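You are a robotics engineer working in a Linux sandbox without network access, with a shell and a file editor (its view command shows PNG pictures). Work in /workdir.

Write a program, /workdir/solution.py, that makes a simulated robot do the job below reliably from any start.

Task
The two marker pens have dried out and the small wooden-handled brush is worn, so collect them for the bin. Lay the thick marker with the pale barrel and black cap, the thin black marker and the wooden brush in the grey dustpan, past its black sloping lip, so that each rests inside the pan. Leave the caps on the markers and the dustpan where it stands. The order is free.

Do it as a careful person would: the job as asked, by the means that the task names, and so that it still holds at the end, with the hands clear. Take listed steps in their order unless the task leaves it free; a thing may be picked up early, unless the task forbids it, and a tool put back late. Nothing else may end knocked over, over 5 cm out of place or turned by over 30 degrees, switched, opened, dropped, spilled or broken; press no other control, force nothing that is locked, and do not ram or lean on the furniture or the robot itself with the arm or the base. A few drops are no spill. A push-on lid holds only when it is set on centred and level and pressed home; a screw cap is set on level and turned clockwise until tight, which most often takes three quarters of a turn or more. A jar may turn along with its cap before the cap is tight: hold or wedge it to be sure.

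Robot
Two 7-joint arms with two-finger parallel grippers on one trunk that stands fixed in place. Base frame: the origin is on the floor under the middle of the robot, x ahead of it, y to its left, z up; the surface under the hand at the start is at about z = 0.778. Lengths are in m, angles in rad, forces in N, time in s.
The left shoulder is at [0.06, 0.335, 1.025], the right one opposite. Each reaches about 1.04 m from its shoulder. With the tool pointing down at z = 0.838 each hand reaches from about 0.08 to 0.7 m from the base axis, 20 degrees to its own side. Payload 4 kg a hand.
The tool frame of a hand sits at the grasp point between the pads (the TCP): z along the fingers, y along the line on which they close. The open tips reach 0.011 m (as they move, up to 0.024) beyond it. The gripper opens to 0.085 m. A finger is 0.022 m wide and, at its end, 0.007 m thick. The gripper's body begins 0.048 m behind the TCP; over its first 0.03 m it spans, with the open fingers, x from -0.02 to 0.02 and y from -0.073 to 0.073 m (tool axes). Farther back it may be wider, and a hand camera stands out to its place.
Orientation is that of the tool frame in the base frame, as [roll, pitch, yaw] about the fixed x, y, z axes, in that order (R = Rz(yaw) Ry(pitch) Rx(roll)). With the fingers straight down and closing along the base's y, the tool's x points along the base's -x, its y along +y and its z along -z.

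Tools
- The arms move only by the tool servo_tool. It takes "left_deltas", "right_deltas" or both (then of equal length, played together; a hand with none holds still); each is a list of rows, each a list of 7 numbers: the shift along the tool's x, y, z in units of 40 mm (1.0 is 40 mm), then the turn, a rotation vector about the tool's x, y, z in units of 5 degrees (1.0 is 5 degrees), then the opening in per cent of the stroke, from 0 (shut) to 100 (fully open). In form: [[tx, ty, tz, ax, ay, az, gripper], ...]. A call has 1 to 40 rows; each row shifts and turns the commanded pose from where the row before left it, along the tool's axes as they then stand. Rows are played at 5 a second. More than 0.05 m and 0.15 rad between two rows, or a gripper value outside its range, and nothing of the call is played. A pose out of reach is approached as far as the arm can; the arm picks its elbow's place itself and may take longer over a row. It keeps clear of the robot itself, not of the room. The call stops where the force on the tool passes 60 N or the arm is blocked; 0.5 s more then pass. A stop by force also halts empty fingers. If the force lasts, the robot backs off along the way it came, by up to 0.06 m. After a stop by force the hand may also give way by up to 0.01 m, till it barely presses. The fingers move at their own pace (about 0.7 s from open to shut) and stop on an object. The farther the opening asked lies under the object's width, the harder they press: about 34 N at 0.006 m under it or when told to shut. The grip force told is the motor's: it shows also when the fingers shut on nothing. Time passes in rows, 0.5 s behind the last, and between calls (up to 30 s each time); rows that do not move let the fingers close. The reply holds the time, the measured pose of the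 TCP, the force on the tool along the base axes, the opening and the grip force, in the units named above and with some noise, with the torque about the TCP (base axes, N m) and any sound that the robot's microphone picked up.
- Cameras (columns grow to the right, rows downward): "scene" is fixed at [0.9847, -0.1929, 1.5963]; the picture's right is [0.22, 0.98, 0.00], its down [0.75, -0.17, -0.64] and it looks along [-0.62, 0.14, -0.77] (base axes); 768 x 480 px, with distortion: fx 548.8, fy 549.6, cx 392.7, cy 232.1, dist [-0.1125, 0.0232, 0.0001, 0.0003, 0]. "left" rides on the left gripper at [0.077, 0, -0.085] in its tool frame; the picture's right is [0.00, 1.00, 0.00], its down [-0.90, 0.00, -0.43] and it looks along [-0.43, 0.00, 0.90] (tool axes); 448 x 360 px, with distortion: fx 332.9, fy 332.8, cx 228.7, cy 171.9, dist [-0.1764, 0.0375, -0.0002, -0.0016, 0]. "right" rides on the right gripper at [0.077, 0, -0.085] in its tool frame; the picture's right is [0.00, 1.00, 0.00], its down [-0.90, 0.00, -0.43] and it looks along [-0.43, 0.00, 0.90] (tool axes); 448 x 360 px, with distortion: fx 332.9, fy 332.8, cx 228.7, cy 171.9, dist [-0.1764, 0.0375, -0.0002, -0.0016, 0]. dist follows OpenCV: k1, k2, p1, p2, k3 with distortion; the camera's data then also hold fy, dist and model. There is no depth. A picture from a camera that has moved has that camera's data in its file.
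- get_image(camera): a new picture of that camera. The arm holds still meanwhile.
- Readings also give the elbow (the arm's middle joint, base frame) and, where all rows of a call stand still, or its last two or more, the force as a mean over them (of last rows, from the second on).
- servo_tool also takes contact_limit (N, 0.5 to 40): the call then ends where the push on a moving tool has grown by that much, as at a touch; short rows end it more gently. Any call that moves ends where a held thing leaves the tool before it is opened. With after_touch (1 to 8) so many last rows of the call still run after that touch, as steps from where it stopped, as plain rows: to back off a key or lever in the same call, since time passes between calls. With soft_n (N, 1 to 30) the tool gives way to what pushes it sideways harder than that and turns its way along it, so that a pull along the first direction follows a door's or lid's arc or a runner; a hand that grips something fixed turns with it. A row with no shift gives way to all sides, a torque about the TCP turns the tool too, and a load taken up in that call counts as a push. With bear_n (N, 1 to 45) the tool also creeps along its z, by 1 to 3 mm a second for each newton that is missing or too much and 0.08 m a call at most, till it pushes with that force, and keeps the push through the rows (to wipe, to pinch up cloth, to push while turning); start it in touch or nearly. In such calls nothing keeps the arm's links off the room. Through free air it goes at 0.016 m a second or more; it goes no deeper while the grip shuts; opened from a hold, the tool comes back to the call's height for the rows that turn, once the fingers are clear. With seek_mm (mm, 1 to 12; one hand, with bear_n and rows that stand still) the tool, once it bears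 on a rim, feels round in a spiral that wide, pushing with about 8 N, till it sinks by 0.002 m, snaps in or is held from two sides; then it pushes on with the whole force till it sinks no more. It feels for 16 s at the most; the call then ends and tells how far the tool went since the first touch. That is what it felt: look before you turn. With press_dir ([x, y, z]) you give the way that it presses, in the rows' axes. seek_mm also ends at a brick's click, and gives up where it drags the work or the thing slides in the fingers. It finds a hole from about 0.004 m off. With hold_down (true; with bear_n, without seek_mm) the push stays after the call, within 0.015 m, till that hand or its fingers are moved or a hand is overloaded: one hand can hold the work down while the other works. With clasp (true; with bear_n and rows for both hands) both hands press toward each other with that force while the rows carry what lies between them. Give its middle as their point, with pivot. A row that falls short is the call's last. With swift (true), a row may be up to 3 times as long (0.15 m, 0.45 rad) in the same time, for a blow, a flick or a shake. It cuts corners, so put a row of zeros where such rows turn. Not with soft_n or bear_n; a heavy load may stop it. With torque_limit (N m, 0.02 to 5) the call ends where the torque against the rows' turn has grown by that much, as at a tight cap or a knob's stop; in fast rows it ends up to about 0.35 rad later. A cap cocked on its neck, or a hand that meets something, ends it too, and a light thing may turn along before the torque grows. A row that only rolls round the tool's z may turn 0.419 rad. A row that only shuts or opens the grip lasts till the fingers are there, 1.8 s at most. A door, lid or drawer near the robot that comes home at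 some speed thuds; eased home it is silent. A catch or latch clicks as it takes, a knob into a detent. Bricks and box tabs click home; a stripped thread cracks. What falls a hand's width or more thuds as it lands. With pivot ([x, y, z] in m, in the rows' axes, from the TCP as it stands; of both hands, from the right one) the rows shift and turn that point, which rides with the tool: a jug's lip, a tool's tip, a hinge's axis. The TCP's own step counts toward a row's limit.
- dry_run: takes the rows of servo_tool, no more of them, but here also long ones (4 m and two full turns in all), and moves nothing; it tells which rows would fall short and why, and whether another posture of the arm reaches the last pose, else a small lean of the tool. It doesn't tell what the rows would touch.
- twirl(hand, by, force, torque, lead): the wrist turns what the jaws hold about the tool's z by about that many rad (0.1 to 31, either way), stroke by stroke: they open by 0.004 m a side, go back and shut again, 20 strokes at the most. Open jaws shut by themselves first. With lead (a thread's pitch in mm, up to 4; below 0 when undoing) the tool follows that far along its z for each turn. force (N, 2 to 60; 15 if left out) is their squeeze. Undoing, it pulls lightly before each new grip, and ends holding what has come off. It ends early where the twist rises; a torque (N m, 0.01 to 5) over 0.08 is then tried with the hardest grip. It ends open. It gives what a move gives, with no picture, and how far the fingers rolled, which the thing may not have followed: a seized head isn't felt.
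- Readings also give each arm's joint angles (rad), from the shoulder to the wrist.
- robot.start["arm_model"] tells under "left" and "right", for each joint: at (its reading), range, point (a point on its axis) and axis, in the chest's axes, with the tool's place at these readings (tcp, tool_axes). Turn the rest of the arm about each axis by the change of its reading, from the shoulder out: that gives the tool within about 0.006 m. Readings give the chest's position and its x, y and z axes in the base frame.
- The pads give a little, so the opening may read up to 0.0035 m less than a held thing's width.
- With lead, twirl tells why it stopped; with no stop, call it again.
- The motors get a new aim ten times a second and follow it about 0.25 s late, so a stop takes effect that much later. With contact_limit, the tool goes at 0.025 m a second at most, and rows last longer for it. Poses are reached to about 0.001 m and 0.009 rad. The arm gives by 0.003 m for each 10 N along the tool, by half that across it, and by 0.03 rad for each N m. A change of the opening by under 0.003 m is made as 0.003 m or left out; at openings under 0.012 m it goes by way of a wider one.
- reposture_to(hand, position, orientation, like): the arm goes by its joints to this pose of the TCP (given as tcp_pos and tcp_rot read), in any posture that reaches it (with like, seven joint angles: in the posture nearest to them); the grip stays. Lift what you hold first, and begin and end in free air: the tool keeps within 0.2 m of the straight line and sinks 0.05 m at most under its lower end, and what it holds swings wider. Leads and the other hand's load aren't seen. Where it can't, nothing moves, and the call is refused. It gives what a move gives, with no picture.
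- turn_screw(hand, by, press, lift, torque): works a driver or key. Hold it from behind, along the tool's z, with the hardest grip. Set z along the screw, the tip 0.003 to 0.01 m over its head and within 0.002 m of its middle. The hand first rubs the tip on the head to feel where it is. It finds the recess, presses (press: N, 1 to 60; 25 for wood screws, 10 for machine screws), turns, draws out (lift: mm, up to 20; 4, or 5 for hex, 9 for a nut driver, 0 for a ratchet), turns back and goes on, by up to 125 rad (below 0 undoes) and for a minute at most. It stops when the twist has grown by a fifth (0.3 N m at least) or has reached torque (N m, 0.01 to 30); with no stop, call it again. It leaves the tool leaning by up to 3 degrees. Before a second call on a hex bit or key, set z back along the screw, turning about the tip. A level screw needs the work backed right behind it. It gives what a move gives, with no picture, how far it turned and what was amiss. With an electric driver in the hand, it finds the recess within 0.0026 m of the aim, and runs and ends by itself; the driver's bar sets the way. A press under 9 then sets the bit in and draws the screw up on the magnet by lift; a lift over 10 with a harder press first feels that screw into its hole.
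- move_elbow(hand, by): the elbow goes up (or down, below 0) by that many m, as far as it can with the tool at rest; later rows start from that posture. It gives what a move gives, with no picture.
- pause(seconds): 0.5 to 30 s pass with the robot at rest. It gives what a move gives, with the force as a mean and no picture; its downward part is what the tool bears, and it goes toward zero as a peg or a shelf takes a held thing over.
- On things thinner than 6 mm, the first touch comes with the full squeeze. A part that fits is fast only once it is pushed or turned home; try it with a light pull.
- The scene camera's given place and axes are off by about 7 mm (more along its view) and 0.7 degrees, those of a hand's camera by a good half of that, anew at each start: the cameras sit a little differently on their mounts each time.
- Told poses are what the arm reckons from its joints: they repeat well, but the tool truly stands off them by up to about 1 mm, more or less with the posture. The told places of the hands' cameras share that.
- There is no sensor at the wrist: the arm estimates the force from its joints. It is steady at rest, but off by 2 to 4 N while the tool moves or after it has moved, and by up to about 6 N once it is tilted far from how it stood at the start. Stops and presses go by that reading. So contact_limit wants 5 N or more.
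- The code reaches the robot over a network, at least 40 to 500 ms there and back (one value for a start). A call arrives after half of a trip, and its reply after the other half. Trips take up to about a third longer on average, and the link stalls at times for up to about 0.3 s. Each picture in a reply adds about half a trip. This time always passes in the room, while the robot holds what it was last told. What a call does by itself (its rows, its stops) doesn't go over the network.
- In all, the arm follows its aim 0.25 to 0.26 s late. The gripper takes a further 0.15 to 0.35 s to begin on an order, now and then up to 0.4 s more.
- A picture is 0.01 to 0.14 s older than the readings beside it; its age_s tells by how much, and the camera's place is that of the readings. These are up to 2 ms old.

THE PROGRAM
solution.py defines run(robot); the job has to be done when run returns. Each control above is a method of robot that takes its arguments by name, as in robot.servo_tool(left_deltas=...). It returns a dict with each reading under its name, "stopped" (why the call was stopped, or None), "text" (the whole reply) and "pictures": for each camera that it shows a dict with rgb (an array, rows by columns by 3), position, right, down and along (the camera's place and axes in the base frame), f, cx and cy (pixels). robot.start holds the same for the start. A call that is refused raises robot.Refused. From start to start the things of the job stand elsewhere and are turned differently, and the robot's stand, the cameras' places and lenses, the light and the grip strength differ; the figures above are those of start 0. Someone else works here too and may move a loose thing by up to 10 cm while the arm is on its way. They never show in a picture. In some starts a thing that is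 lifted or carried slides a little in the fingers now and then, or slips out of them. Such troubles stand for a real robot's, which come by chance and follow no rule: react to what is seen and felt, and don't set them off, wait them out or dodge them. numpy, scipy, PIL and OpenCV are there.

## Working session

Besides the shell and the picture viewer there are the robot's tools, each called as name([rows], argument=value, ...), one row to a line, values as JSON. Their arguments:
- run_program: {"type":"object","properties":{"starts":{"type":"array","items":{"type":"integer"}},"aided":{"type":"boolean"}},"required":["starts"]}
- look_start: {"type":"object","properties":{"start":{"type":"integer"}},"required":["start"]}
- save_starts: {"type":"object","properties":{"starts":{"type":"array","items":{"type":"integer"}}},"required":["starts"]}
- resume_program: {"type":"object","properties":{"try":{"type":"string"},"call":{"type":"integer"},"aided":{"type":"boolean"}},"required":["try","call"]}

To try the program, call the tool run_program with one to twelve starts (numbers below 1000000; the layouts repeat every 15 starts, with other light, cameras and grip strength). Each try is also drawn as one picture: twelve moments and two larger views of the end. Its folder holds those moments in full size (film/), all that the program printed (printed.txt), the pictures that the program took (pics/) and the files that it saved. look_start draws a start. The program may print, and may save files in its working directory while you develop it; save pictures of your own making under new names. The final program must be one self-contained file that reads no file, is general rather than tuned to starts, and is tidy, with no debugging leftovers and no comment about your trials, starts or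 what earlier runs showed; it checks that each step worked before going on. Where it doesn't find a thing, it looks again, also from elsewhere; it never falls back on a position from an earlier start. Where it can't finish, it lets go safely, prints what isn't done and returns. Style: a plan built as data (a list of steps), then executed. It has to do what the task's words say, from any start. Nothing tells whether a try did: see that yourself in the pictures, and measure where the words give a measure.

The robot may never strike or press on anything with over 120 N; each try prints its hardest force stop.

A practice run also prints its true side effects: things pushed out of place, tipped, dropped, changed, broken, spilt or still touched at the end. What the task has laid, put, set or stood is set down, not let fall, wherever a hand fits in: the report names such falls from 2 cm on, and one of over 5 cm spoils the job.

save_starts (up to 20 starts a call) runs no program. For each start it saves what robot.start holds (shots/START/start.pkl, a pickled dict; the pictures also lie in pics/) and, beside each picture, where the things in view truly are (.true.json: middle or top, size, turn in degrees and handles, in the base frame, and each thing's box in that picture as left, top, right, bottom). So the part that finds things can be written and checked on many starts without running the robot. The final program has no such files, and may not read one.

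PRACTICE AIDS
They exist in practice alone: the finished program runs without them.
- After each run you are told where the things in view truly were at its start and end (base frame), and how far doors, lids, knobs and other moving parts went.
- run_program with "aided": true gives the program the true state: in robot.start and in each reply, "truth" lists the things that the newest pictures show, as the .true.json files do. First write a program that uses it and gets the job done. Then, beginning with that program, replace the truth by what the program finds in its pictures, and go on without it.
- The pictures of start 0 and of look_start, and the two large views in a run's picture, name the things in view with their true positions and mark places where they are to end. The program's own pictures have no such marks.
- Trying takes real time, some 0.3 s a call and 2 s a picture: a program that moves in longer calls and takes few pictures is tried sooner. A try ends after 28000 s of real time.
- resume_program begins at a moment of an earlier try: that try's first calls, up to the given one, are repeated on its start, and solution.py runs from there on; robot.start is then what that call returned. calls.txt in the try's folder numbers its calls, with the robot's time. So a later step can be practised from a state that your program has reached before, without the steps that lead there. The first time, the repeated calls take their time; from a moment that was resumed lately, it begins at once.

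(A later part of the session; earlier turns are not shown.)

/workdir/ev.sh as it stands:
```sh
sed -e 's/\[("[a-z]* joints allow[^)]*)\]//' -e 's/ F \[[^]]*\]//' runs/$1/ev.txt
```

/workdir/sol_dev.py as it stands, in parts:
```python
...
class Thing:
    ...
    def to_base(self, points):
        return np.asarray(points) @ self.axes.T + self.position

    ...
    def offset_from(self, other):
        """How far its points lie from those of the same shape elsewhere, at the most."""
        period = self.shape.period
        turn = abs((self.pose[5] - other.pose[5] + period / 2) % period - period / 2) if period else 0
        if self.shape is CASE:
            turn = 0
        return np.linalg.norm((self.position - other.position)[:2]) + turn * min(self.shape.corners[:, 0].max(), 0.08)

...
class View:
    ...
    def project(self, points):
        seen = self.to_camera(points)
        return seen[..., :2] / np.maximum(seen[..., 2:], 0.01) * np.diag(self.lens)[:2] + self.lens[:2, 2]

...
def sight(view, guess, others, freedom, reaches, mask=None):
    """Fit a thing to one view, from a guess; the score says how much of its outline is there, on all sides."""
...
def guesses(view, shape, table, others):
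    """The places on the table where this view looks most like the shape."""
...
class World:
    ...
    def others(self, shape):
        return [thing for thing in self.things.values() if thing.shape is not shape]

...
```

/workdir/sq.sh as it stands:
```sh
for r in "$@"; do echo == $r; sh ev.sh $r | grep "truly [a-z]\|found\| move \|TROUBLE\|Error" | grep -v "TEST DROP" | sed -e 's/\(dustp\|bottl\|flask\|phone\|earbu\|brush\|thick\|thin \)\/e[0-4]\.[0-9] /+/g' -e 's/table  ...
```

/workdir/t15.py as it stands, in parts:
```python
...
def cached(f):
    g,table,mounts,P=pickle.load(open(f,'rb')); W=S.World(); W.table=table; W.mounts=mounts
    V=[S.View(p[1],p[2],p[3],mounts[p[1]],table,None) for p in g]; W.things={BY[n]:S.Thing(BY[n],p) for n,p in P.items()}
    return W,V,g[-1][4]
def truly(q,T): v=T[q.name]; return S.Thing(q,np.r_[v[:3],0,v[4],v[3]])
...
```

```bash
cd /workdir && for r in 158 173; do sh ev.sh 023_start$r | grep -B3 -A1 -m4 "TEST DROP\| move " | grep -v "look\|TROUBLE" | sed -e 's/ q \[[^]]*\]//' | cut -c1-150 | tail -0; sh ev.sh 023_start$r | grep "servo.*TEST DROP\| move \|MOVED\|truly [a-z]\|heard" | sed -e 's/ q \[[^]]*\]//' | cut -c1-150 | head -11; echo; done; sh sq.sh 023_start162
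```

```text
  46.1   move left places_in_pan along -0.015 w 0.0132 [0. 0. 0.] clear [12.0, 24.0]
  73.0      servo l 3 [0.4978, -0.1508, 0.839] g 0.0226 0.2 TEST DROP 
  73.0    MOVED thick marker [ 0.472  0.05   0.835  1.623 -0.041] [ 0.464 -0.108  0.792  1.71  -0.02 ]
 100.2   truly thick [ 11 -47  11] -87 p-1
 123.8   move left places_in_pan along -0.005 w 0.0133 [0. 0. 0.] clear [30.0, 30.0]
 165.9   move left places_in_pan along -0.058 w 0.0091 [ 0.  0. -8.] clear [28.0, 12.0]
 191.9      servo l 3 [0.4499, -0.038, 0.8589] g 0.0185 0.0 TEST DROP [('heard', 'thud, thud')]
 264.2   truly thin  [-115 -281   37] -69 p-2
 353.1   truly thin  [-115 -281   37] -69 p-2
 389.6   move left places_in_pan along 0.018 w 0.0314 [180.   0.   0.] clear [30.0, 30.0]
 412.9      servo l 3 [0.4094, -0.0148, 0.8535] g 0.0392 0.0 TEST DROP 

  36.0   move left places_in_pan along -0.015 w 0.0132 [0. 0. 0.] clear [14.0, 24.0]
  55.5      servo l 3 [0.5654, 0.094, 0.8305] g 0.0227 0.0 TEST DROP 
  55.5    MOVED thick marker [ 0.714  0.23   0.809  1.815 -0.04 ] [ 0.589  0.105  0.778  1.469 -0.   ]
  79.0   truly thick [-132 -248    8] -101 p-0
 100.8   move left places_in_pan along -0.005 w 0.0133 [0. 0. 0.] clear [30.0, 30.0]
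 122.8      servo l 3 [0.4423, -0.037, 0.8436] g 0.0224 0.0 TEST DROP [('heard', 'thud, thud')]
 190.0   truly thick [   2 -173   60] -101 p-0
 272.4   truly thick [   2 -173   60] -101 p-0
 305.1   move left places_in_pan along -0.058 w 0.0091 [ 0.  0. -8.] clear [30.0, 14.0]
 332.8      servo l 3 [0.4674, -0.2127, 0.8309] g 0.0189 0.0 TEST DROP 
 332.8    MOVED thin marker [ 0.442  0.019  0.828 -4.52  -0.02 ] [ 0.468 -0.154  0.779  1.641 -0.04 ]

== 023_start162
  57.9   found +++++++
  57.9   TROUBLE reach the thick marker is nowhere to be seen
 137.5   found +++++++
 168.1   move right along 0.046 w 0.0120 [180. -24.   4.] clear [2.0, 12.0]
 269.4   truly thin  [118 170   6] 148 p-1
 269.4   found +++++++
 294.2   move right along 0.0 w 0.0092 [180.  -6.   0.] clear [30.0, 18.]
 389.4   truly thin  [14  0 10] 89 p-1
 389.4   found +++++++
 416.9   move right along 0.0 w 0.0092 [180.   0.   0.] clear [30.0, 30.0]
 466.4   move right along 0.018 w 0.0314 [180.   0.   0.] clear [30.0, 30.0]
 517.2   truly brush [-70 187  31] 97 p13
 550.5   move right along 0.018 w 0.0314 [180.   6.   0.] clear [30.0, 30.0]
 599.0   truly brush [80 40 20] 84 p8
 638.6   move right along -0.005 w 0.0133 [ 0. -6. -4.] clear [6.0, 22.0]
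 694.5   truly thick [ 73 142  22] -110 p-14
 694.5   found +++++++thick/e8.7 
 747.5   move right along -0.045 w 0.0130 [0. 0. 0.] clear [30.0, 30.0]
 793.1   truly thick [-16  25  11] -88 p-2
 829.0   move right along 0.018 w 0.0314 [180.   0.   0.] clear [20.0, 30.0]
 832.4   TROUBLE grip something near the brush has been moved
 858.8   truly brush [75 41 20] 80 p6
 895.8   move right along -0.058 w 0.0130 [ 0.  0. -8.] clear [2.0, 28.0]
 949.4   move right along 0.018 w 0.0314 [180.   6.   0.] clear [20.0, 30.0]
```

View /workdir/runs/023_start173/film.png

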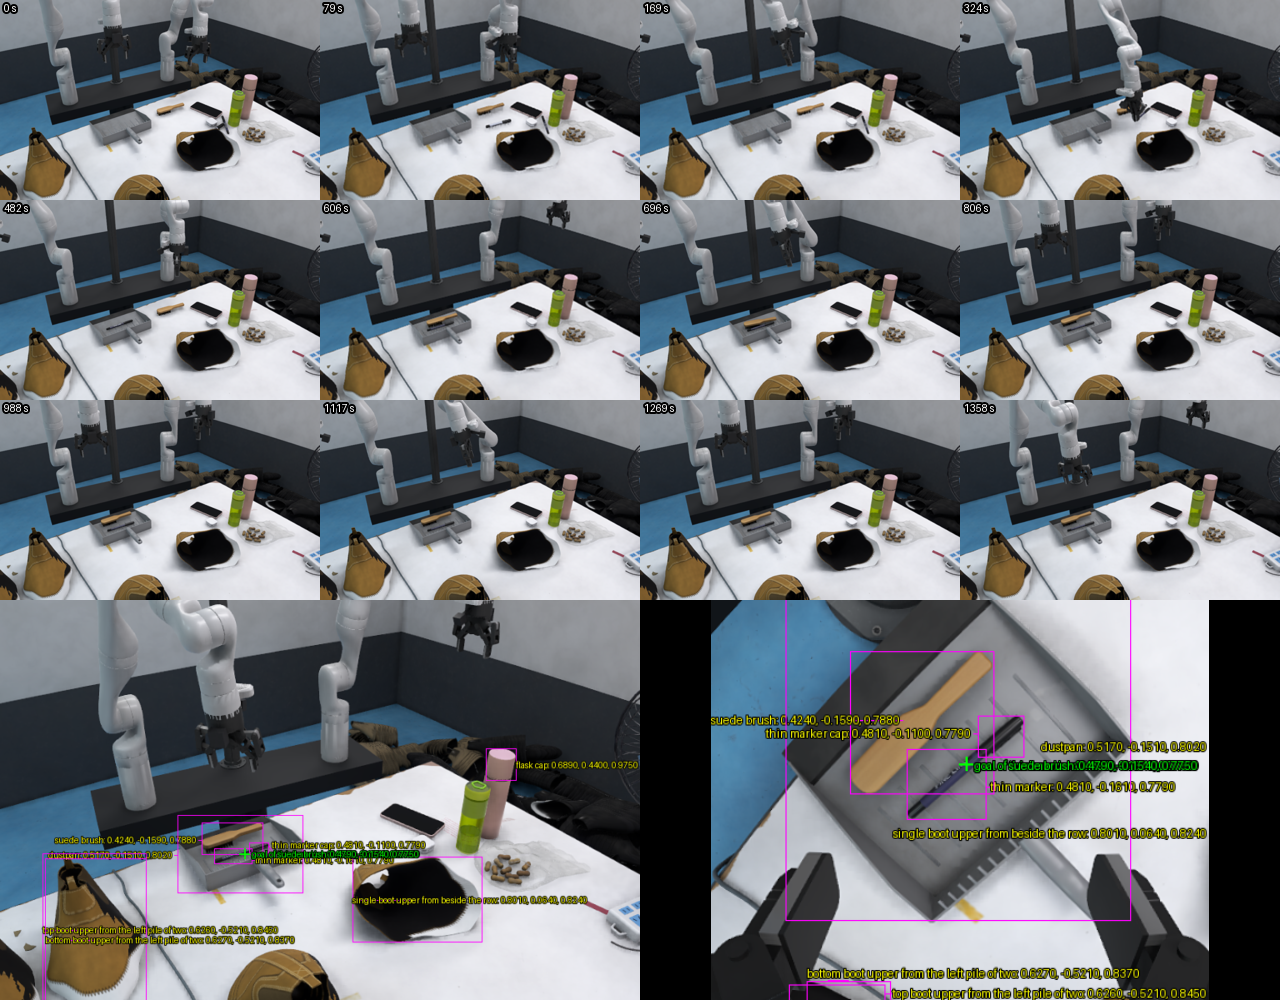

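```bash
cd /workdir && cat src/b_vision.py; cat sv.py cs.py t15.py t17.py
```

```text
# ---------------------------------------------------------------- seeing

class View:
    """One picture, freed of distortion and colour cast, with the robot masked out."""
    MARGIN = 20

    def __init__(self, camera, picture, readings, mount, table, pan):
        self.camera, self.mount, self.readings = camera, mount, readings
        self.told_position = np.array(picture["position"], float)
        self.told_axes = np.column_stack([picture[key] for key in ("right", "down", "along")])
        rgb = np.asarray(picture["rgb"], np.float32)
        lens = np.array([[picture["f"], 0, picture["cx"]],
                         [0, picture.get("fy", picture["f"]), picture["cy"]], [0, 0, 1]])
        scale = np.clip((self.told_position[2] - table) / 0.3, 0.4, 1)  # the models are too rough for close-ups
        if scale < 1:
            rgb = cv2.GaussianBlur(rgb, (0, 0), 0.35 / scale)
        self.lens = np.diag([scale, scale, 1]) @ (lens + np.outer([self.MARGIN, self.MARGIN, 0], UP))
        size = tuple(int(scale * (length + 2 * self.MARGIN)) for length in rgb.shape[1::-1])
        maps = cv2.initUndistortRectifyMap(lens, np.array(picture.get("dist", np.zeros(5)), float), None,
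                                           self.lens, size, cv2.CV_32FC1)
        self.frame = cv2.remap(np.ones(rgb.shape[:2], np.uint8), *maps, cv2.INTER_NEAREST)
        doubt = int(scale * (7 if mount.any() else 21)) | 1
        robot = cv2.dilate(self.robot_mask(), np.ones((doubt, doubt), np.uint8))
        self.clear = cv2.erode(self.frame & ~robot, np.ones((5, 5), np.uint8))
        rgb = cv2.GaussianBlur(cv2.remap(rgb, *maps, cv2.INTER_CUBIC, borderMode=cv2.BORDER_REPLICATE), (0, 0), 0.6)
        self.colour = (rgb / self.white(rgb, table, pan)) @ OPPONENT.T
        self.remount()

    def remount(self):
        """Take over the present estimate of how the camera sits on its mount."""
        self.position = self.told_position + self.told_axes @ self.mount[:3]
        self.axes = self.told_axes @ Rotation.from_rotvec(self.mount[3:]).as_matrix()

    def tool(self, hand):
        return np.array(self.readings[hand + "_tcp_pos"]), rotation(*self.readings[hand + "_tcp_rot"])

    def to_camera(self, points):
        return (points - self.position) @ self.axes

    def project(self, points):
        seen = self.to_camera(points)
        return seen[..., :2] / np.maximum(seen[..., 2:], 0.01) * np.diag(self.lens)[:2] + self.lens[:2, 2]

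    def robot_mask(self):
        self.remount()
        mask = np.zeros_like(self.frame)
        for hand in ("left", "right"):
            position, axes = self.tool(hand)
            boxes = hand_boxes(self.readings[hand + "_grip_width"])
            if hand == self.camera:
                boxes = boxes[:4]
                boxes[:, 1, 0] = boxes[0, 1, 0]
            bodies = [corners @ axes.T + position for corners in mirrored(boxes)]
            if hand != self.camera:
                joints = [position - 0.13 * axes[:, 2], position - WRIST_LENGTH * axes[:, 2],
                          np.array(self.readings[hand + "_elbow"])]
                ball = rod([(-0.03, 0.04), (0, 0.05), (0.03, 0.04)])[:, ::-1]
                bodies += [np.vstack([a + ball, b + ball]) for a, b in zip(joints, joints[1:])]
            for body in bodies:
                if self.to_camera(body)[:, 2].min() > 0.02:
                    cv2.fillConvexPoly(mask, cv2.convexHull(self.project(body).astype(np.int32)), 1)
        return mask

    def outline(self, things):
        """Which pixels these things cover, with a small margin."""
        mask = np.zeros_like(self.frame)
        for thing in things:
            for corners, _ in thing.shape.parts:
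                cv2.fillConvexPoly(mask, cv2.convexHull(self.project(thing.to_base(corners)).astype(np.int32)), 1)
        return cv2.dilate(mask, np.ones((7, 7), np.uint8)) > 0

    def white(self, rgb, table, pan):
        """The colour of the table in this picture; where the pan fills it, as reckoned from the pan's grey."""
        pixels = self.project(block(np.arange(0.25, 0.9, 0.008), np.arange(-0.65, 0.6, 0.008), [table]))
        columns, rows = np.round(pixels[pick(self.clear, pixels) > 0]).astype(int).T
        colours = rgb[rows, columns]
        on_pan = self.outline([pan] if pan else [])[rows, columns]
        if len(colours) < 50:
            colours = rgb[self.clear > 0]
        elif on_pan.mean() > 0.45:
            grey = np.median(colours[on_pan], axis=0)
            colours = colours[~on_pan & (colours > 1.5 * grey).all(axis=1)]
            if len(colours) < 20:
                return np.maximum(grey, 1) / 0.42
        level = colours.min(axis=1)
        low, high = np.percentile(level, [75, 97])
        return np.maximum(np.median(colours[(level >= max(low, 0.85 * high)) & (level <= high)], axis=0), 1)

    def from_above(self, image, height, cell):
        """An image of this view laid onto a level plane; columns run along x and rows along y of AREA."""
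        plane = np.column_stack([[cell, 0, 0], [0, cell, 0], np.r_[AREA[0], height] - self.position])
        size = tuple(int(n) for n in (AREA[1] - AREA[0]) / cell)
        return cv2.warpPerspective(image, self.lens @ self.axes.T @ plane, size,
                                   flags=cv2.INTER_LINEAR | cv2.WARP_INVERSE_MAP)


AREA = np.array([[0.18, -0.66], [0.99, 0.66]])


def pick(image, pixels):
    """The values at these pixels, zero outside the image."""
    u, v = np.round(pixels[..., 0]).astype(int), np.round(pixels[..., 1]).astype(int)
    inside = (u >= 0) & (u < image.shape[1]) & (v >= 0) & (v < image.shape[0])
    return image[v * inside, u * inside] * inside


@dataclass
class Edges:
    """Points on a thing's outlines (own frame), their normals in the picture, and the colours either side."""
    points: np.ndarray
    normals: np.ndarray
    inner: np.ndarray
    outer: np.ndarray
    visible: float     # the share of the outlines that is in sight
    clear: np.ndarray  # the pixels that nothing higher covers


def expected_edges(view, thing, others, mask):
    """Paint the things from the lowest part up, and keep the outlines of one of them that stay in sight."""
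    parts = [(owner, corners, owner.to_base(corners), colour)
             for owner in (thing, *others) for corners, colour in owner.shape.parts]
    ceiling = min(in_base[:, 2].min() for _, _, in_base, _ in parts) + 0.1
    parts.sort(key=lambda part: min(part[2][:, 2].max(), ceiling)
               - 0.001 * np.linalg.norm(part[2].mean(axis=0)[:2] - view.position[:2]))
    labels = np.zeros_like(mask)
    points, normals, own = [], [], []
    for label, (owner, corners, in_base, _) in enumerate(parts, 1):
        pixels = view.project(in_base)
        ring = cv2.convexHull(pixels.astype(np.float32), returnPoints=False)[:, 0]
        cv2.fillConvexPoly(labels, np.round(pixels[ring] * 4).astype(np.int32), label, shift=2)
        if owner is thing:
            ring = np.r_[ring, ring[0]]
            sides = np.diff(pixels[ring], axis=0)
            lengths = np.linalg.norm(sides, axis=1) + 1e-9
            marks = np.r_[0, np.cumsum(lengths)]
            at = np.arange(0, marks[-1], max(2.0, marks[-1] / 150))
            side = np.searchsorted(marks, at, side="right") - 1
            share = ((at - marks[side]) / lengths[side])[:, None]
            points.append(corners[ring[side]] * (1 - share) + corners[ring[side + 1]] * share)
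            normals.append(sides[side, ::-1] * [1, -1] / lengths[side, None])
            own.append(np.full(len(at), label))
    points, normals, own = np.vstack(points), np.vstack(normals), np.concatenate(own)
    pixels = view.project(thing.to_base(points))
    inside, outside = pick(labels, pixels - 1.2 * normals), pick(labels, pixels + 2.2 * normals)
    colours = np.array([TABLE] + [colour for _, _, _, colour in parts])
    foreign = np.array([False] + [owner is not thing for owner, _, _, _ in parts])
    in_sight = (pick(mask, pixels) > 0) & ~(foreign[inside] & (inside > own))
    keep = in_sight & (inside == own) & (outside < own)
    keep &= (colours[own] - colours[outside]) ** 2 @ STEADINESS > 0.15 ** 2
    return Edges(points[keep], normals[keep], colours[own[keep]], colours[outside[keep]], in_sight.mean(),
                 mask & (labels <= own.max()))


def trace_edges(view, thing, edges, reach):
    """Look along each normal for the expected step in colour: where it lies and how well it matches."""
    steps = np.arange(-reach - 3, reach + 3.1, 0.5)
    pixels = view.project(thing.to_base(edges.points))
    line = (pixels[:, None] + steps[:, None] * edges.normals[:, None]).astype(np.float32)
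    profile = cv2.remap(view.colour, line[..., 0], line[..., 1], cv2.INTER_LINEAR, borderMode=cv2.BORDER_REPLICATE)
    change = edges.outer - edges.inner
    weights = change * STEADINESS
    level = np.einsum("nsc,nc->ns", profile, weights / (weights * change).sum(axis=1, keepdims=True))
    slope = level[:, 4:] - level[:, :-4]
    offsets = steps[2:-2]
    best = np.argmax(slope * (1 - 0.4 * (offsets / reach) ** 2) - 9 * (abs(offsets) > reach), axis=1)
    rows = np.arange(len(best))
    before, peak, after = (slope[rows, best + k] for k in (-1, 0, 1))
    shift = offsets[best] + np.clip(0.25 * (after - before) / np.maximum(2 * peak - before - after, 1e-3), -0.3, 0.3)
    stray = np.linalg.norm((profile[rows, best - 2] - edges.inner) / [0.3, 0.2, 0.1], axis=1)
    match = np.clip((peak - 0.08) / 0.17, 0, 1) * np.clip(3 - 2 * stray, 0, 1)
    return pixels + shift[:, None] * edges.normals, match


@dataclass
class Sighting:
    """The edges of a thing as one view shows them, and where that view alone puts it."""
    view: View
    thing: Thing
    edges: Edges
    pixels: np.ndarray = None
    match: np.ndarray = None
    score: float = 0.0
    likeness: float = 0.0

    def equations(self, thing, spread):
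        """Weighted misfits in pixels, with their derivatives by the thing's pose and by the camera's mount."""
        view, normals = self.view, self.edges.normals
        points = thing.to_base(self.edges.points)
        seen = view.to_camera(points)
        misfit = ((view.project(points) - self.pixels) * normals).sum(axis=1)
        across = normals * np.diag(view.lens)[:2] / seen[:, 2:]
        by_seen = np.column_stack([across, -(across * seen[:, :2]).sum(axis=1) / seen[:, 2]])
        by_shift = by_seen @ view.axes.T
        turn_axes = np.column_stack([thing.axes[:, 0], heading(thing.pose[5] + np.pi / 2), UP])
        by_pose = np.hstack([by_shift, np.cross(points - thing.position, by_shift) @ turn_axes])
        by_mount = np.hstack([-by_seen, np.cross(by_seen, seen)])
        weight = np.sqrt(self.match / (1 + (misfit / spread) ** 2) * min(1, 40 / len(misfit)))
        return misfit * weight, by_pose * weight[:, None], by_mount * weight[:, None]

    @property
    def evidence(self):
        weight = self.edges.visible ** 2 * (0.7 if self.view.camera == "scene" else 1)
        return weight * (self.score * self.likeness - 0.5)


def weight_of(sightings):
    """The evidence of the two best views of a place, less something for each view that speaks against it."""
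    evidence = np.sort([0.0] + [s.evidence for s in sightings])
    return np.maximum(evidence[-2:], 0).sum() + np.clip(evidence, -0.06, 0).sum()


PROOF = 0.1  # the evidence that it takes for a thing to be found
# How many pixels away a fit looks for edges, round by round.
WIDE, NEAR, NARROW = (14, 7, 4, 2.5), (7, 4, 2.5), (4, 2.5)
# How far a fit may shift and turn a pose from its guess.
LYING = np.array([0.02, 0.02, 1e-5, 1e-5, 1e-5, 0.3])
UNSURE = np.array([0.02, 0.02, 0.003, 1e-5, 1e-5, 0.3])
LOOSE = np.array([0.02, 0.02, 0.01, 1e-5, 0.2, 0.3])


def sight(view, guess, others, freedom, reaches, mask=None):
    """Fit a thing to one view, from a guess; the score says how much of its outline is there, on all sides."""
    thing = Thing(guess.shape, guess.pose.copy())
    for reach in (*reaches, 1.5):
        sighting = Sighting(view, thing, expected_edges(view, thing, others, view.clear if mask is None else mask))
        if len(sighting.edges.points) < 12:
            sighting.edges.visible = 0.0
            return sighting
        sighting.pixels, sighting.match = trace_edges(view, thing, sighting.edges, reach)
        if sighting.match.mean() < 0.25:
            return sighting
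        for spread in (reach, reach / 3):
            misfit, by_pose, _ = sighting.equations(thing, spread)
            thing.pose -= np.linalg.solve(by_pose.T @ by_pose + np.diag(freedom ** -2),
                                          by_pose.T @ misfit + (thing.pose - guess.pose) / freedom ** 2)
    along = np.diff(view.project(thing.to_base([[0, 0, 0], [0.01, 0, 0]])), axis=0)[0]
    facing = np.arctan2(*sighting.edges.normals.T[::-1]) - np.arctan2(*along[::-1])
    quarter = np.round(facing / (np.pi / 2)) % 4
    sides = [sighting.match[quarter == k].mean() for k in np.unique(quarter)]
    sighting.score = (np.mean(sides + [0.5] * (4 - len(sides))) + sighting.match.mean()) / 2
    sighting.likeness = likeness(view, thing, sighting.edges.clear) if thing.shape.barrel else 1.0
    return sighting


def likeness(view, thing, clear):
    """How well a marker's ends are black and its barrel is as light and as blue as it should be, up to 1."""
    def seen(points, key=(1, 0, 0), percentile=50):
        pixels = view.project(thing.to_base(points))
        columns, rows = np.round(pixels[pick(clear, pixels) > 0]).astype(int).T
        return np.percentile(view.colour[rows, columns] @ key, percentile) if len(rows) > 0.3 * len(points) else np.nan

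    def dip(span):
        """How much darker it is there than on either side."""
        levels = np.array([seen(block(np.linspace(*span, 9), [y], [0])) for y in np.linspace(-0.014, 0.014, 15)])
        return levels[[0, -1]].min() - levels.min()

    black, blue = max(seen(strip(TAIL, CAP), percentile=25), 0), seen(strip(BARREL), BLUENESS)
    faults = [3 * (black - 0.28), 0.15 - blue, min(3 * (dip((-0.096, -0.077)) - dip((0.045, 0.064))), 0.15)]
    for points, weight in ((strip(TAIL, CAP), 2.5), (strip(BARREL, beside=-0.014), 1), (strip(BARREL, beside=0.014), 1)):
        faults.append(weight * min(0.25 - blue + seen(points, BLUENESS, 35), 0.25))
    for span, (least, most) in ((TAIL, (-1, 0.7)), (CAP, (-1, 0.6)), (COLLAR, thing.shape.barrel)):
        contrast = np.log((max(seen(strip(span), percentile=65), 0) + 0.1) / (black + 0.1))
        faults += [least - contrast, contrast - most]
    return max(0.3, 1 - 1.3 * sum(fault for fault in faults if fault > 0))


def band_pass(image):
    return image - cv2.GaussianBlur(image, (0, 0), 2.5)


@lru_cache(maxsize=None)
def templates(shape, roll):
    """The shape from above at each of its headings."""
    half = int(np.linalg.norm(shape.corners[:, :2], axis=1).max() / shape.cell) + 7
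    drawn = []
    for yaw in np.arange(0, shape.period + 1e-6, np.radians(7.49)):
        image = np.full((8 * half + 4, 8 * half + 4), TABLE @ shape.key, np.float32)
        parts = [(corners @ rotation(roll, 0, yaw).T, colour) for corners, colour in shape.parts]
        for corners, colour in sorted(parts, key=lambda part: part[0][:, 2].max()):
            pixels = np.round(4 * (corners[:, :2] / shape.cell + half) + 1.5).astype(np.int32)
            cv2.fillConvexPoly(image, cv2.convexHull(pixels), float(colour @ shape.key))
        image = band_pass(cv2.resize(image, None, fx=0.25, fy=0.25, interpolation=cv2.INTER_AREA))
        drawn.append((yaw, image / abs(image).sum()))
    return drawn


def guesses(view, shape, table, others):
    """The places on the table where this view looks most like the shape."""
    clear = (view.clear & ~view.outline([t for t in others if t.shape in TALL])).astype(np.float32)
    levels = np.array([TABLE] + [colour for _, colour in shape.parts]) @ shape.key
    keyed = np.clip(view.colour @ np.float32(shape.key), float(levels.min()) - 0.1, float(levels.max()) + 0.1)
    keyed = cv2.GaussianBlur(keyed, (0, 0), 250 * shape.cell) * clear
    total, cover = (sum(view.from_above(image, table + height, shape.cell) for height in shape.planes)
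                    for image in (keyed, clear))
    seen = (cover > max(0.9, 0.35 * len(shape.planes))).astype(np.float32)
    if not seen.any():
        return
    level = total / np.maximum(cover, 0.1) * seen
    around = cv2.GaussianBlur(level, (0, 0), 2.5) / np.maximum(cv2.GaussianBlur(seen, (0, 0), 2.5), 1e-3)
    left, top, width, height = cv2.boundingRect(seen.astype(np.uint8))
    signal = (np.tanh((level - around) / 0.15) * seen)[top:top + height, left:left + width]
    count = 6
    for roll in shape.rolls:
        drawn = templates(shape, roll)
        fits = np.array([cv2.filter2D(signal, -1, image, borderType=cv2.BORDER_CONSTANT) for _, image in drawn])
        best = fits.max(axis=0)
        for _ in range(count if roll == 0 else count // 2):
            row, column = np.unravel_index(np.argmax(best), best.shape)
            if best[row, column] < 0.1:
                break
            x, y = AREA[0] + shape.cell * np.array([left + column, top + row])
            yaw = drawn[np.argmax(fits[:, row, column])][0]
            ends = np.outer([-0.04, 0.04] if shape.barrel else [0, 0], heading(yaw)[:2]) / shape.cell + [column, row]
            cv2.line(best, *ends.astype(int).tolist(), 0, int(0.035 / shape.cell))
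            guess = Thing(shape, np.array([x, y, table + shape.rest_height(roll), roll, 0, yaw]))
            yield guess
            if shape.barrel:  # the barrel does not tell on which end the cap is
                yield Thing(shape, np.r_[guess.to_base([-0.032, 0, 0]), 0, 0, yaw + np.pi])
from dev import *; import sol_dev as S, sys, glob, time
ns={'np':np}; src=open('dbg.py').read(); exec(src[:src.index('class _Spy')],ns)
BY={q.name:q for q in sum(S.LOOKALIKES,())}
def pictures(run):
    """(index, camera, picture, readings, truth, is_survey)"""
    L=pickle.load(open(f'runs/{run}/log.pkl','rb')); lk={l[0] for l in pickle.load(open(f'runs/{run}/looks.pkl','rb'))}; rd=dict(L[0][2]); T={}; out=[]
    for i,(n,k,r) in enumerate(L):
        ns['_truth_of'](r.get('truth',[]),T)
        if n=='get_image': out.append((i,k['camera'],r['pictures'][k['camera']],dict(rd),dict(T),i not in lk))
        else: rd.update(r)
    return out
def surveys(run):
    g=[]
    for p in pictures(run):
        if p[5]:
            g.append(p)
            if len(g)==5: yield list(g)
        else: g=[]
def true_thing(q,T): v=T[q.name]; return S.Thing(q,np.r_[v[:3],0,0,v[3]])
def do(g):
    W=S.World(); V=[W.view(*p[1:4]) for p in g]; W.survey(V); return W,V,g[-1][4]
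def patch(V,t,h=.025,l=.1,res=.0008):
    x,y=np.meshgrid(np.arange(-l,l,res),np.arange(-h,h,res)); P=V.project(t.to_base(np.stack([x,y,0*x],-1))).astype('f4')
    im=np.clip(V.colour@np.linalg.inv(S.OPPONENT).T*220,0,255)[:,:,::-1]*np.where(V.clear[...,None],1,[.3,.3,1])
    return cv2.remap(im.astype('u1'),P[...,0],P[...,1],cv2.INTER_LINEAR)
if __name__=='__main__':
    rows=[]
    for a in sys.argv[1:]:
        run,k=a.split(':'); W,V,T=do(list(surveys(run))[int(k)])
        for q in (S.THICK,S.THIN):
            tt=true_thing(q,T); f=W.things.get(q)
            if f and f.offset_from(tt)<.01: continue
            for tag,t in (('true',tt),('found',f)):
                if not t: continue
                row=[]
                for v in V:
                    s=S.sight(v,t,[o for o in W.others(q) if not o.shape.stripe],S.UNSURE); im=patch(v,s.thing); cv2.putText(im,'%s %s %s %.2f v%.1f st%.2f'%(a[-5:],q.name[:5],tag,s.score,s.edges.visible,S.stripe_match(s) if s.score else 0),(0,10),0,.35,(0,0,255)); row.append(im)
                rows.append(np.hstack(row))
    cv2.imwrite('v/a.png',np.vstack(rows))
from sv import *
# RUN:survey:name -> crops in the five views round the true place and, if elsewhere, the found one
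ims=[]
def crop(p,c,tag):
    i,cam,pic,rd,T,_=p; u,v=proj(pic,c); s=np.clip(.11*pic['f']/np.linalg.norm(c-pic['position']),40,200)
    if not(0<u<pic['rgb'].shape[1] and 0<v<pic['rgb'].shape[0]): return
    im=cv2.warpAffine(pic['rgb'][:,:,::-1],np.array([[s/110,0,u-s],[0,s/110,v-s]]),(220,220),flags=cv2.INTER_CUBIC|cv2.WARP_INVERSE_MAP); cv2.putText(im,'%s %s'%(tag,cam),(0,12),0,.45,(0,0,255)); ims.append(im)
for a in sys.argv[1:]:
    run,k,n,*f=a.split(':'); g=list(surveys(run))[int(k)]; n=[q for q in BY if q.startswith(n)][0]
    for p in g: crop(p,g[-1][4][n][:3],run[-3:]+':'+k)
    if f:
        W,V,T=do(g); t=W.things[BY[n]]; print(a,t.pose.round(3),[(s.view.camera,round(s.score,2),round(s.likeness,2),round(s.edges.visible,2)) for s in t.sightings])
        for p in g: crop(p,t.position,'found')
while len(ims)%6: ims.append(ims[0]*0)
cv2.imwrite('v/a.png',np.vstack([np.hstack(ims[i:i+6]) for i in range(0,len(ims),6)]))
# cache of replayed worlds for all surveys + float patches round the true markers
from sv import *
from multiprocessing import Pool
import os
def one(run):
    cv2.setNumThreads(1); out=[]; last=None
    for k,g in enumerate(surveys(run)):
        T=g[-1][4]; key=np.concatenate([T[q.name][:3] for q in S.WANTED])
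        if last is not None and abs(key-last).max()<.003: continue
        last=key; f=f'v/c_{run}_{k}.pkl'
        if not os.path.exists(f):
            W,V,T=do(g); pickle.dump((g,W.table,W.mounts,{q.name:t.pose for q,t in W.things.items()}),open(f,'wb'))
def cached(f):
    g,table,mounts,P=pickle.load(open(f,'rb')); W=S.World(); W.table=table; W.mounts=mounts
    V=[S.View(p[1],p[2],p[3],mounts[p[1]],table,None) for p in g]; W.things={BY[n]:S.Thing(BY[n],p) for n,p in P.items()}
    return W,V,g[-1][4]
def truly(q,T): v=T[q.name]; return S.Thing(q,np.r_[v[:3],0,v[4],v[3]])
if __name__=='__main__':
    Pool(2).map(one,[r[5:] for g in sys.argv[1:] for r in sorted(glob.glob('runs/'+g))],1)
from t15 import *
def one(f):
    cv2.setNumThreads(1); W,V,T=cached(f); o=f[4:-4].replace('start',''); t0=time.process_time(); bad=False; st=[]
    for q in (S.THICK,S.THIN): W.things.pop(q,None)
    shapes=[S.THICK,S.THIN]; got={}
    while shapes:
        ss=max((W.search(q,V) for q in shapes),key=S.weight_of)
        if not ss: break
        q=ss[0].thing.shape; shapes.remove(q); W.settle(ss); got[q]=ss
    dt=time.process_time()-t0
    for q in (S.THICK,S.THIN):
        t=truly(q,T); e=1000*W.things[q].offset_from(t) if q in got else -1; w=S.weight_of(got.get(q,[]))
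        at=[S.sight(v,t,W.others(q),S.UNSURE,S.NARROW) for v in V]
        # strongest false place
        W2=S.World(); W2.table=W.table; W2.things={k:x for k,x in W.things.items() if k not in(S.THICK,S.THIN)}; V2=[]
        import copy
        for v in V: u=copy.copy(v); u.clear=v.clear&~v.outline([truly(x,T) for x in(S.THICK,S.THIN)]); V2.append(u)
        p=S.PROOF; S.PROOF=0; fs=W2.search(q,V2); S.PROOF=p; fw=S.weight_of(fs)
        st.append((e,w,fw))
        if e<0 or e>9 or w<.5 or fw>.1:
            bad=True; o+=' | %s e%.0f w%.2f '%(q.name[:5],e,w)+' '.join('%s%.2f*%.2f'%(s.view.camera[0],s.score,s.likeness) for s in at if s.edges.visible>.5)+(' false %.2f %s'%(fw,fs[0].thing.pose[:2].round(2)) if fw>.1 else '')
    return o if bad else '',st,dt
R=Pool(2).map(one,sorted(sum((glob.glob('v/c_*'+a+'*') for a in sys.argv[1:] or ['']),[])),1)
for r in R:
    if r[0]: print(r[0])
A=np.array([r[1] for r in R]); np.set_printoptions(precision=2,suppress=True); print(np.percentile(A,[0,10,50,90,100],axis=0).reshape(5,-1).T,np.mean([r[2] for r in R]))
```

```bash
cd /workdir && python t15.py '022*' '023*' 2>&1 | tail -3; python t17.py 023_start162_0 2>&1 | tail -8 | cut -c1-200; python cs.py 023_start162:0:thick 023_start162:3:thick
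```

```text
023_162_0 | thick e-1 w0.00 l0.99*1.00 s0.96*1.00 l0.98*1.00 l0.96*1.00
[[-1.   -1.   -1.   -1.   -1.  ]
 [ 0.    0.    0.    0.    0.  ]
 [ 0.    0.    0.    0.    0.  ]
 [ 3.03  3.03  3.03  3.03  3.03]
 [ 0.94  0.94  0.94  0.94  0.94]
 [ 0.    0.    0.    0.    0.  ]] 2.764195916
```

View /workdir/v/a.png

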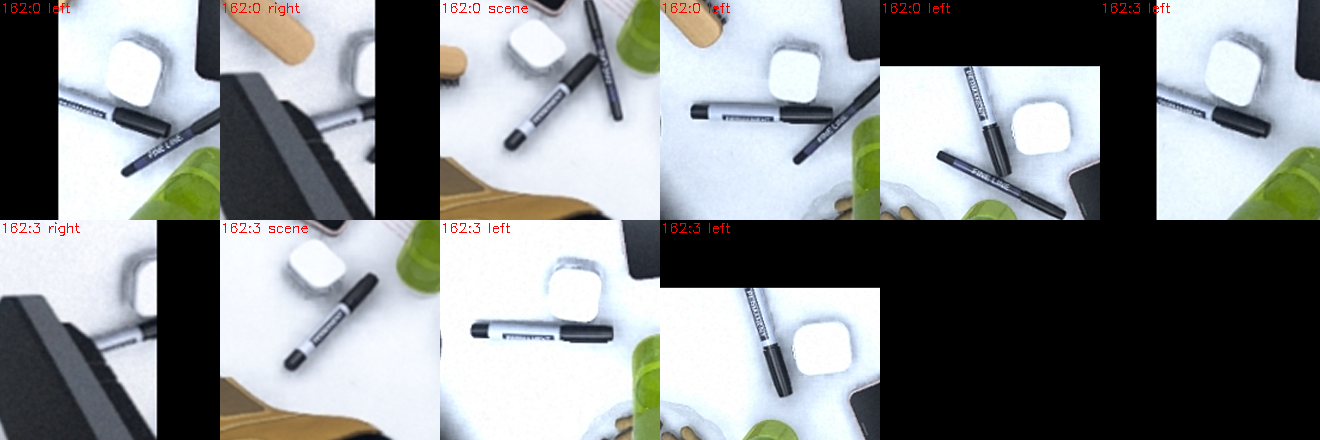

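```bash
cd /workdir && cat > t22.py <<'EOF'
from t15 import *
W,V,T=cached('v/c_023_start162_0.pkl'); t=truly(S.THICK,T); ims=[]
for v in V:
    G=list(S.guesses(v,S.THICK,W.table,W.others(S.THICK))); d=[g.offset_from(t) for g in G]; k=int(np.argmin(d)); s=S.sight(v,G[k],W.others(S.THICK),S.UNSURE,S.NEAR)
    print(v.camera,len(G),k,round(d[k]*1000),round(s.score,2),round(s.likeness,2),round(s.evidence,2))
    if v in (V[2],V[3]):
        im=cv2.cvtColor(np.clip(100+200*(v.colour@np.float32(S.BLUENESS)),0,255).astype('u1'),cv2.COLOR_GRAY2BGR)
        for g in G[::2]: cv2.line(im,*v.project(g.to_base([[-.07,0,0],[.07,0,0]])).astype(int).tolist(),(0,0,255),1)
        ims.append(im[:400])
cv2.imwrite('v/a.png',np.hstack(ims))
EOF
python t22.py
```

```text
left 12 10 102 0.38 0.3 -0.28
right 12 7 185 0.0 0.0 -0.44
scene 12 9 162 0.0 0.0 -0.35
left 12 2 166 0.22 0.3 -0.2
left 12 11 102 0.37 0.3 -0.31
```

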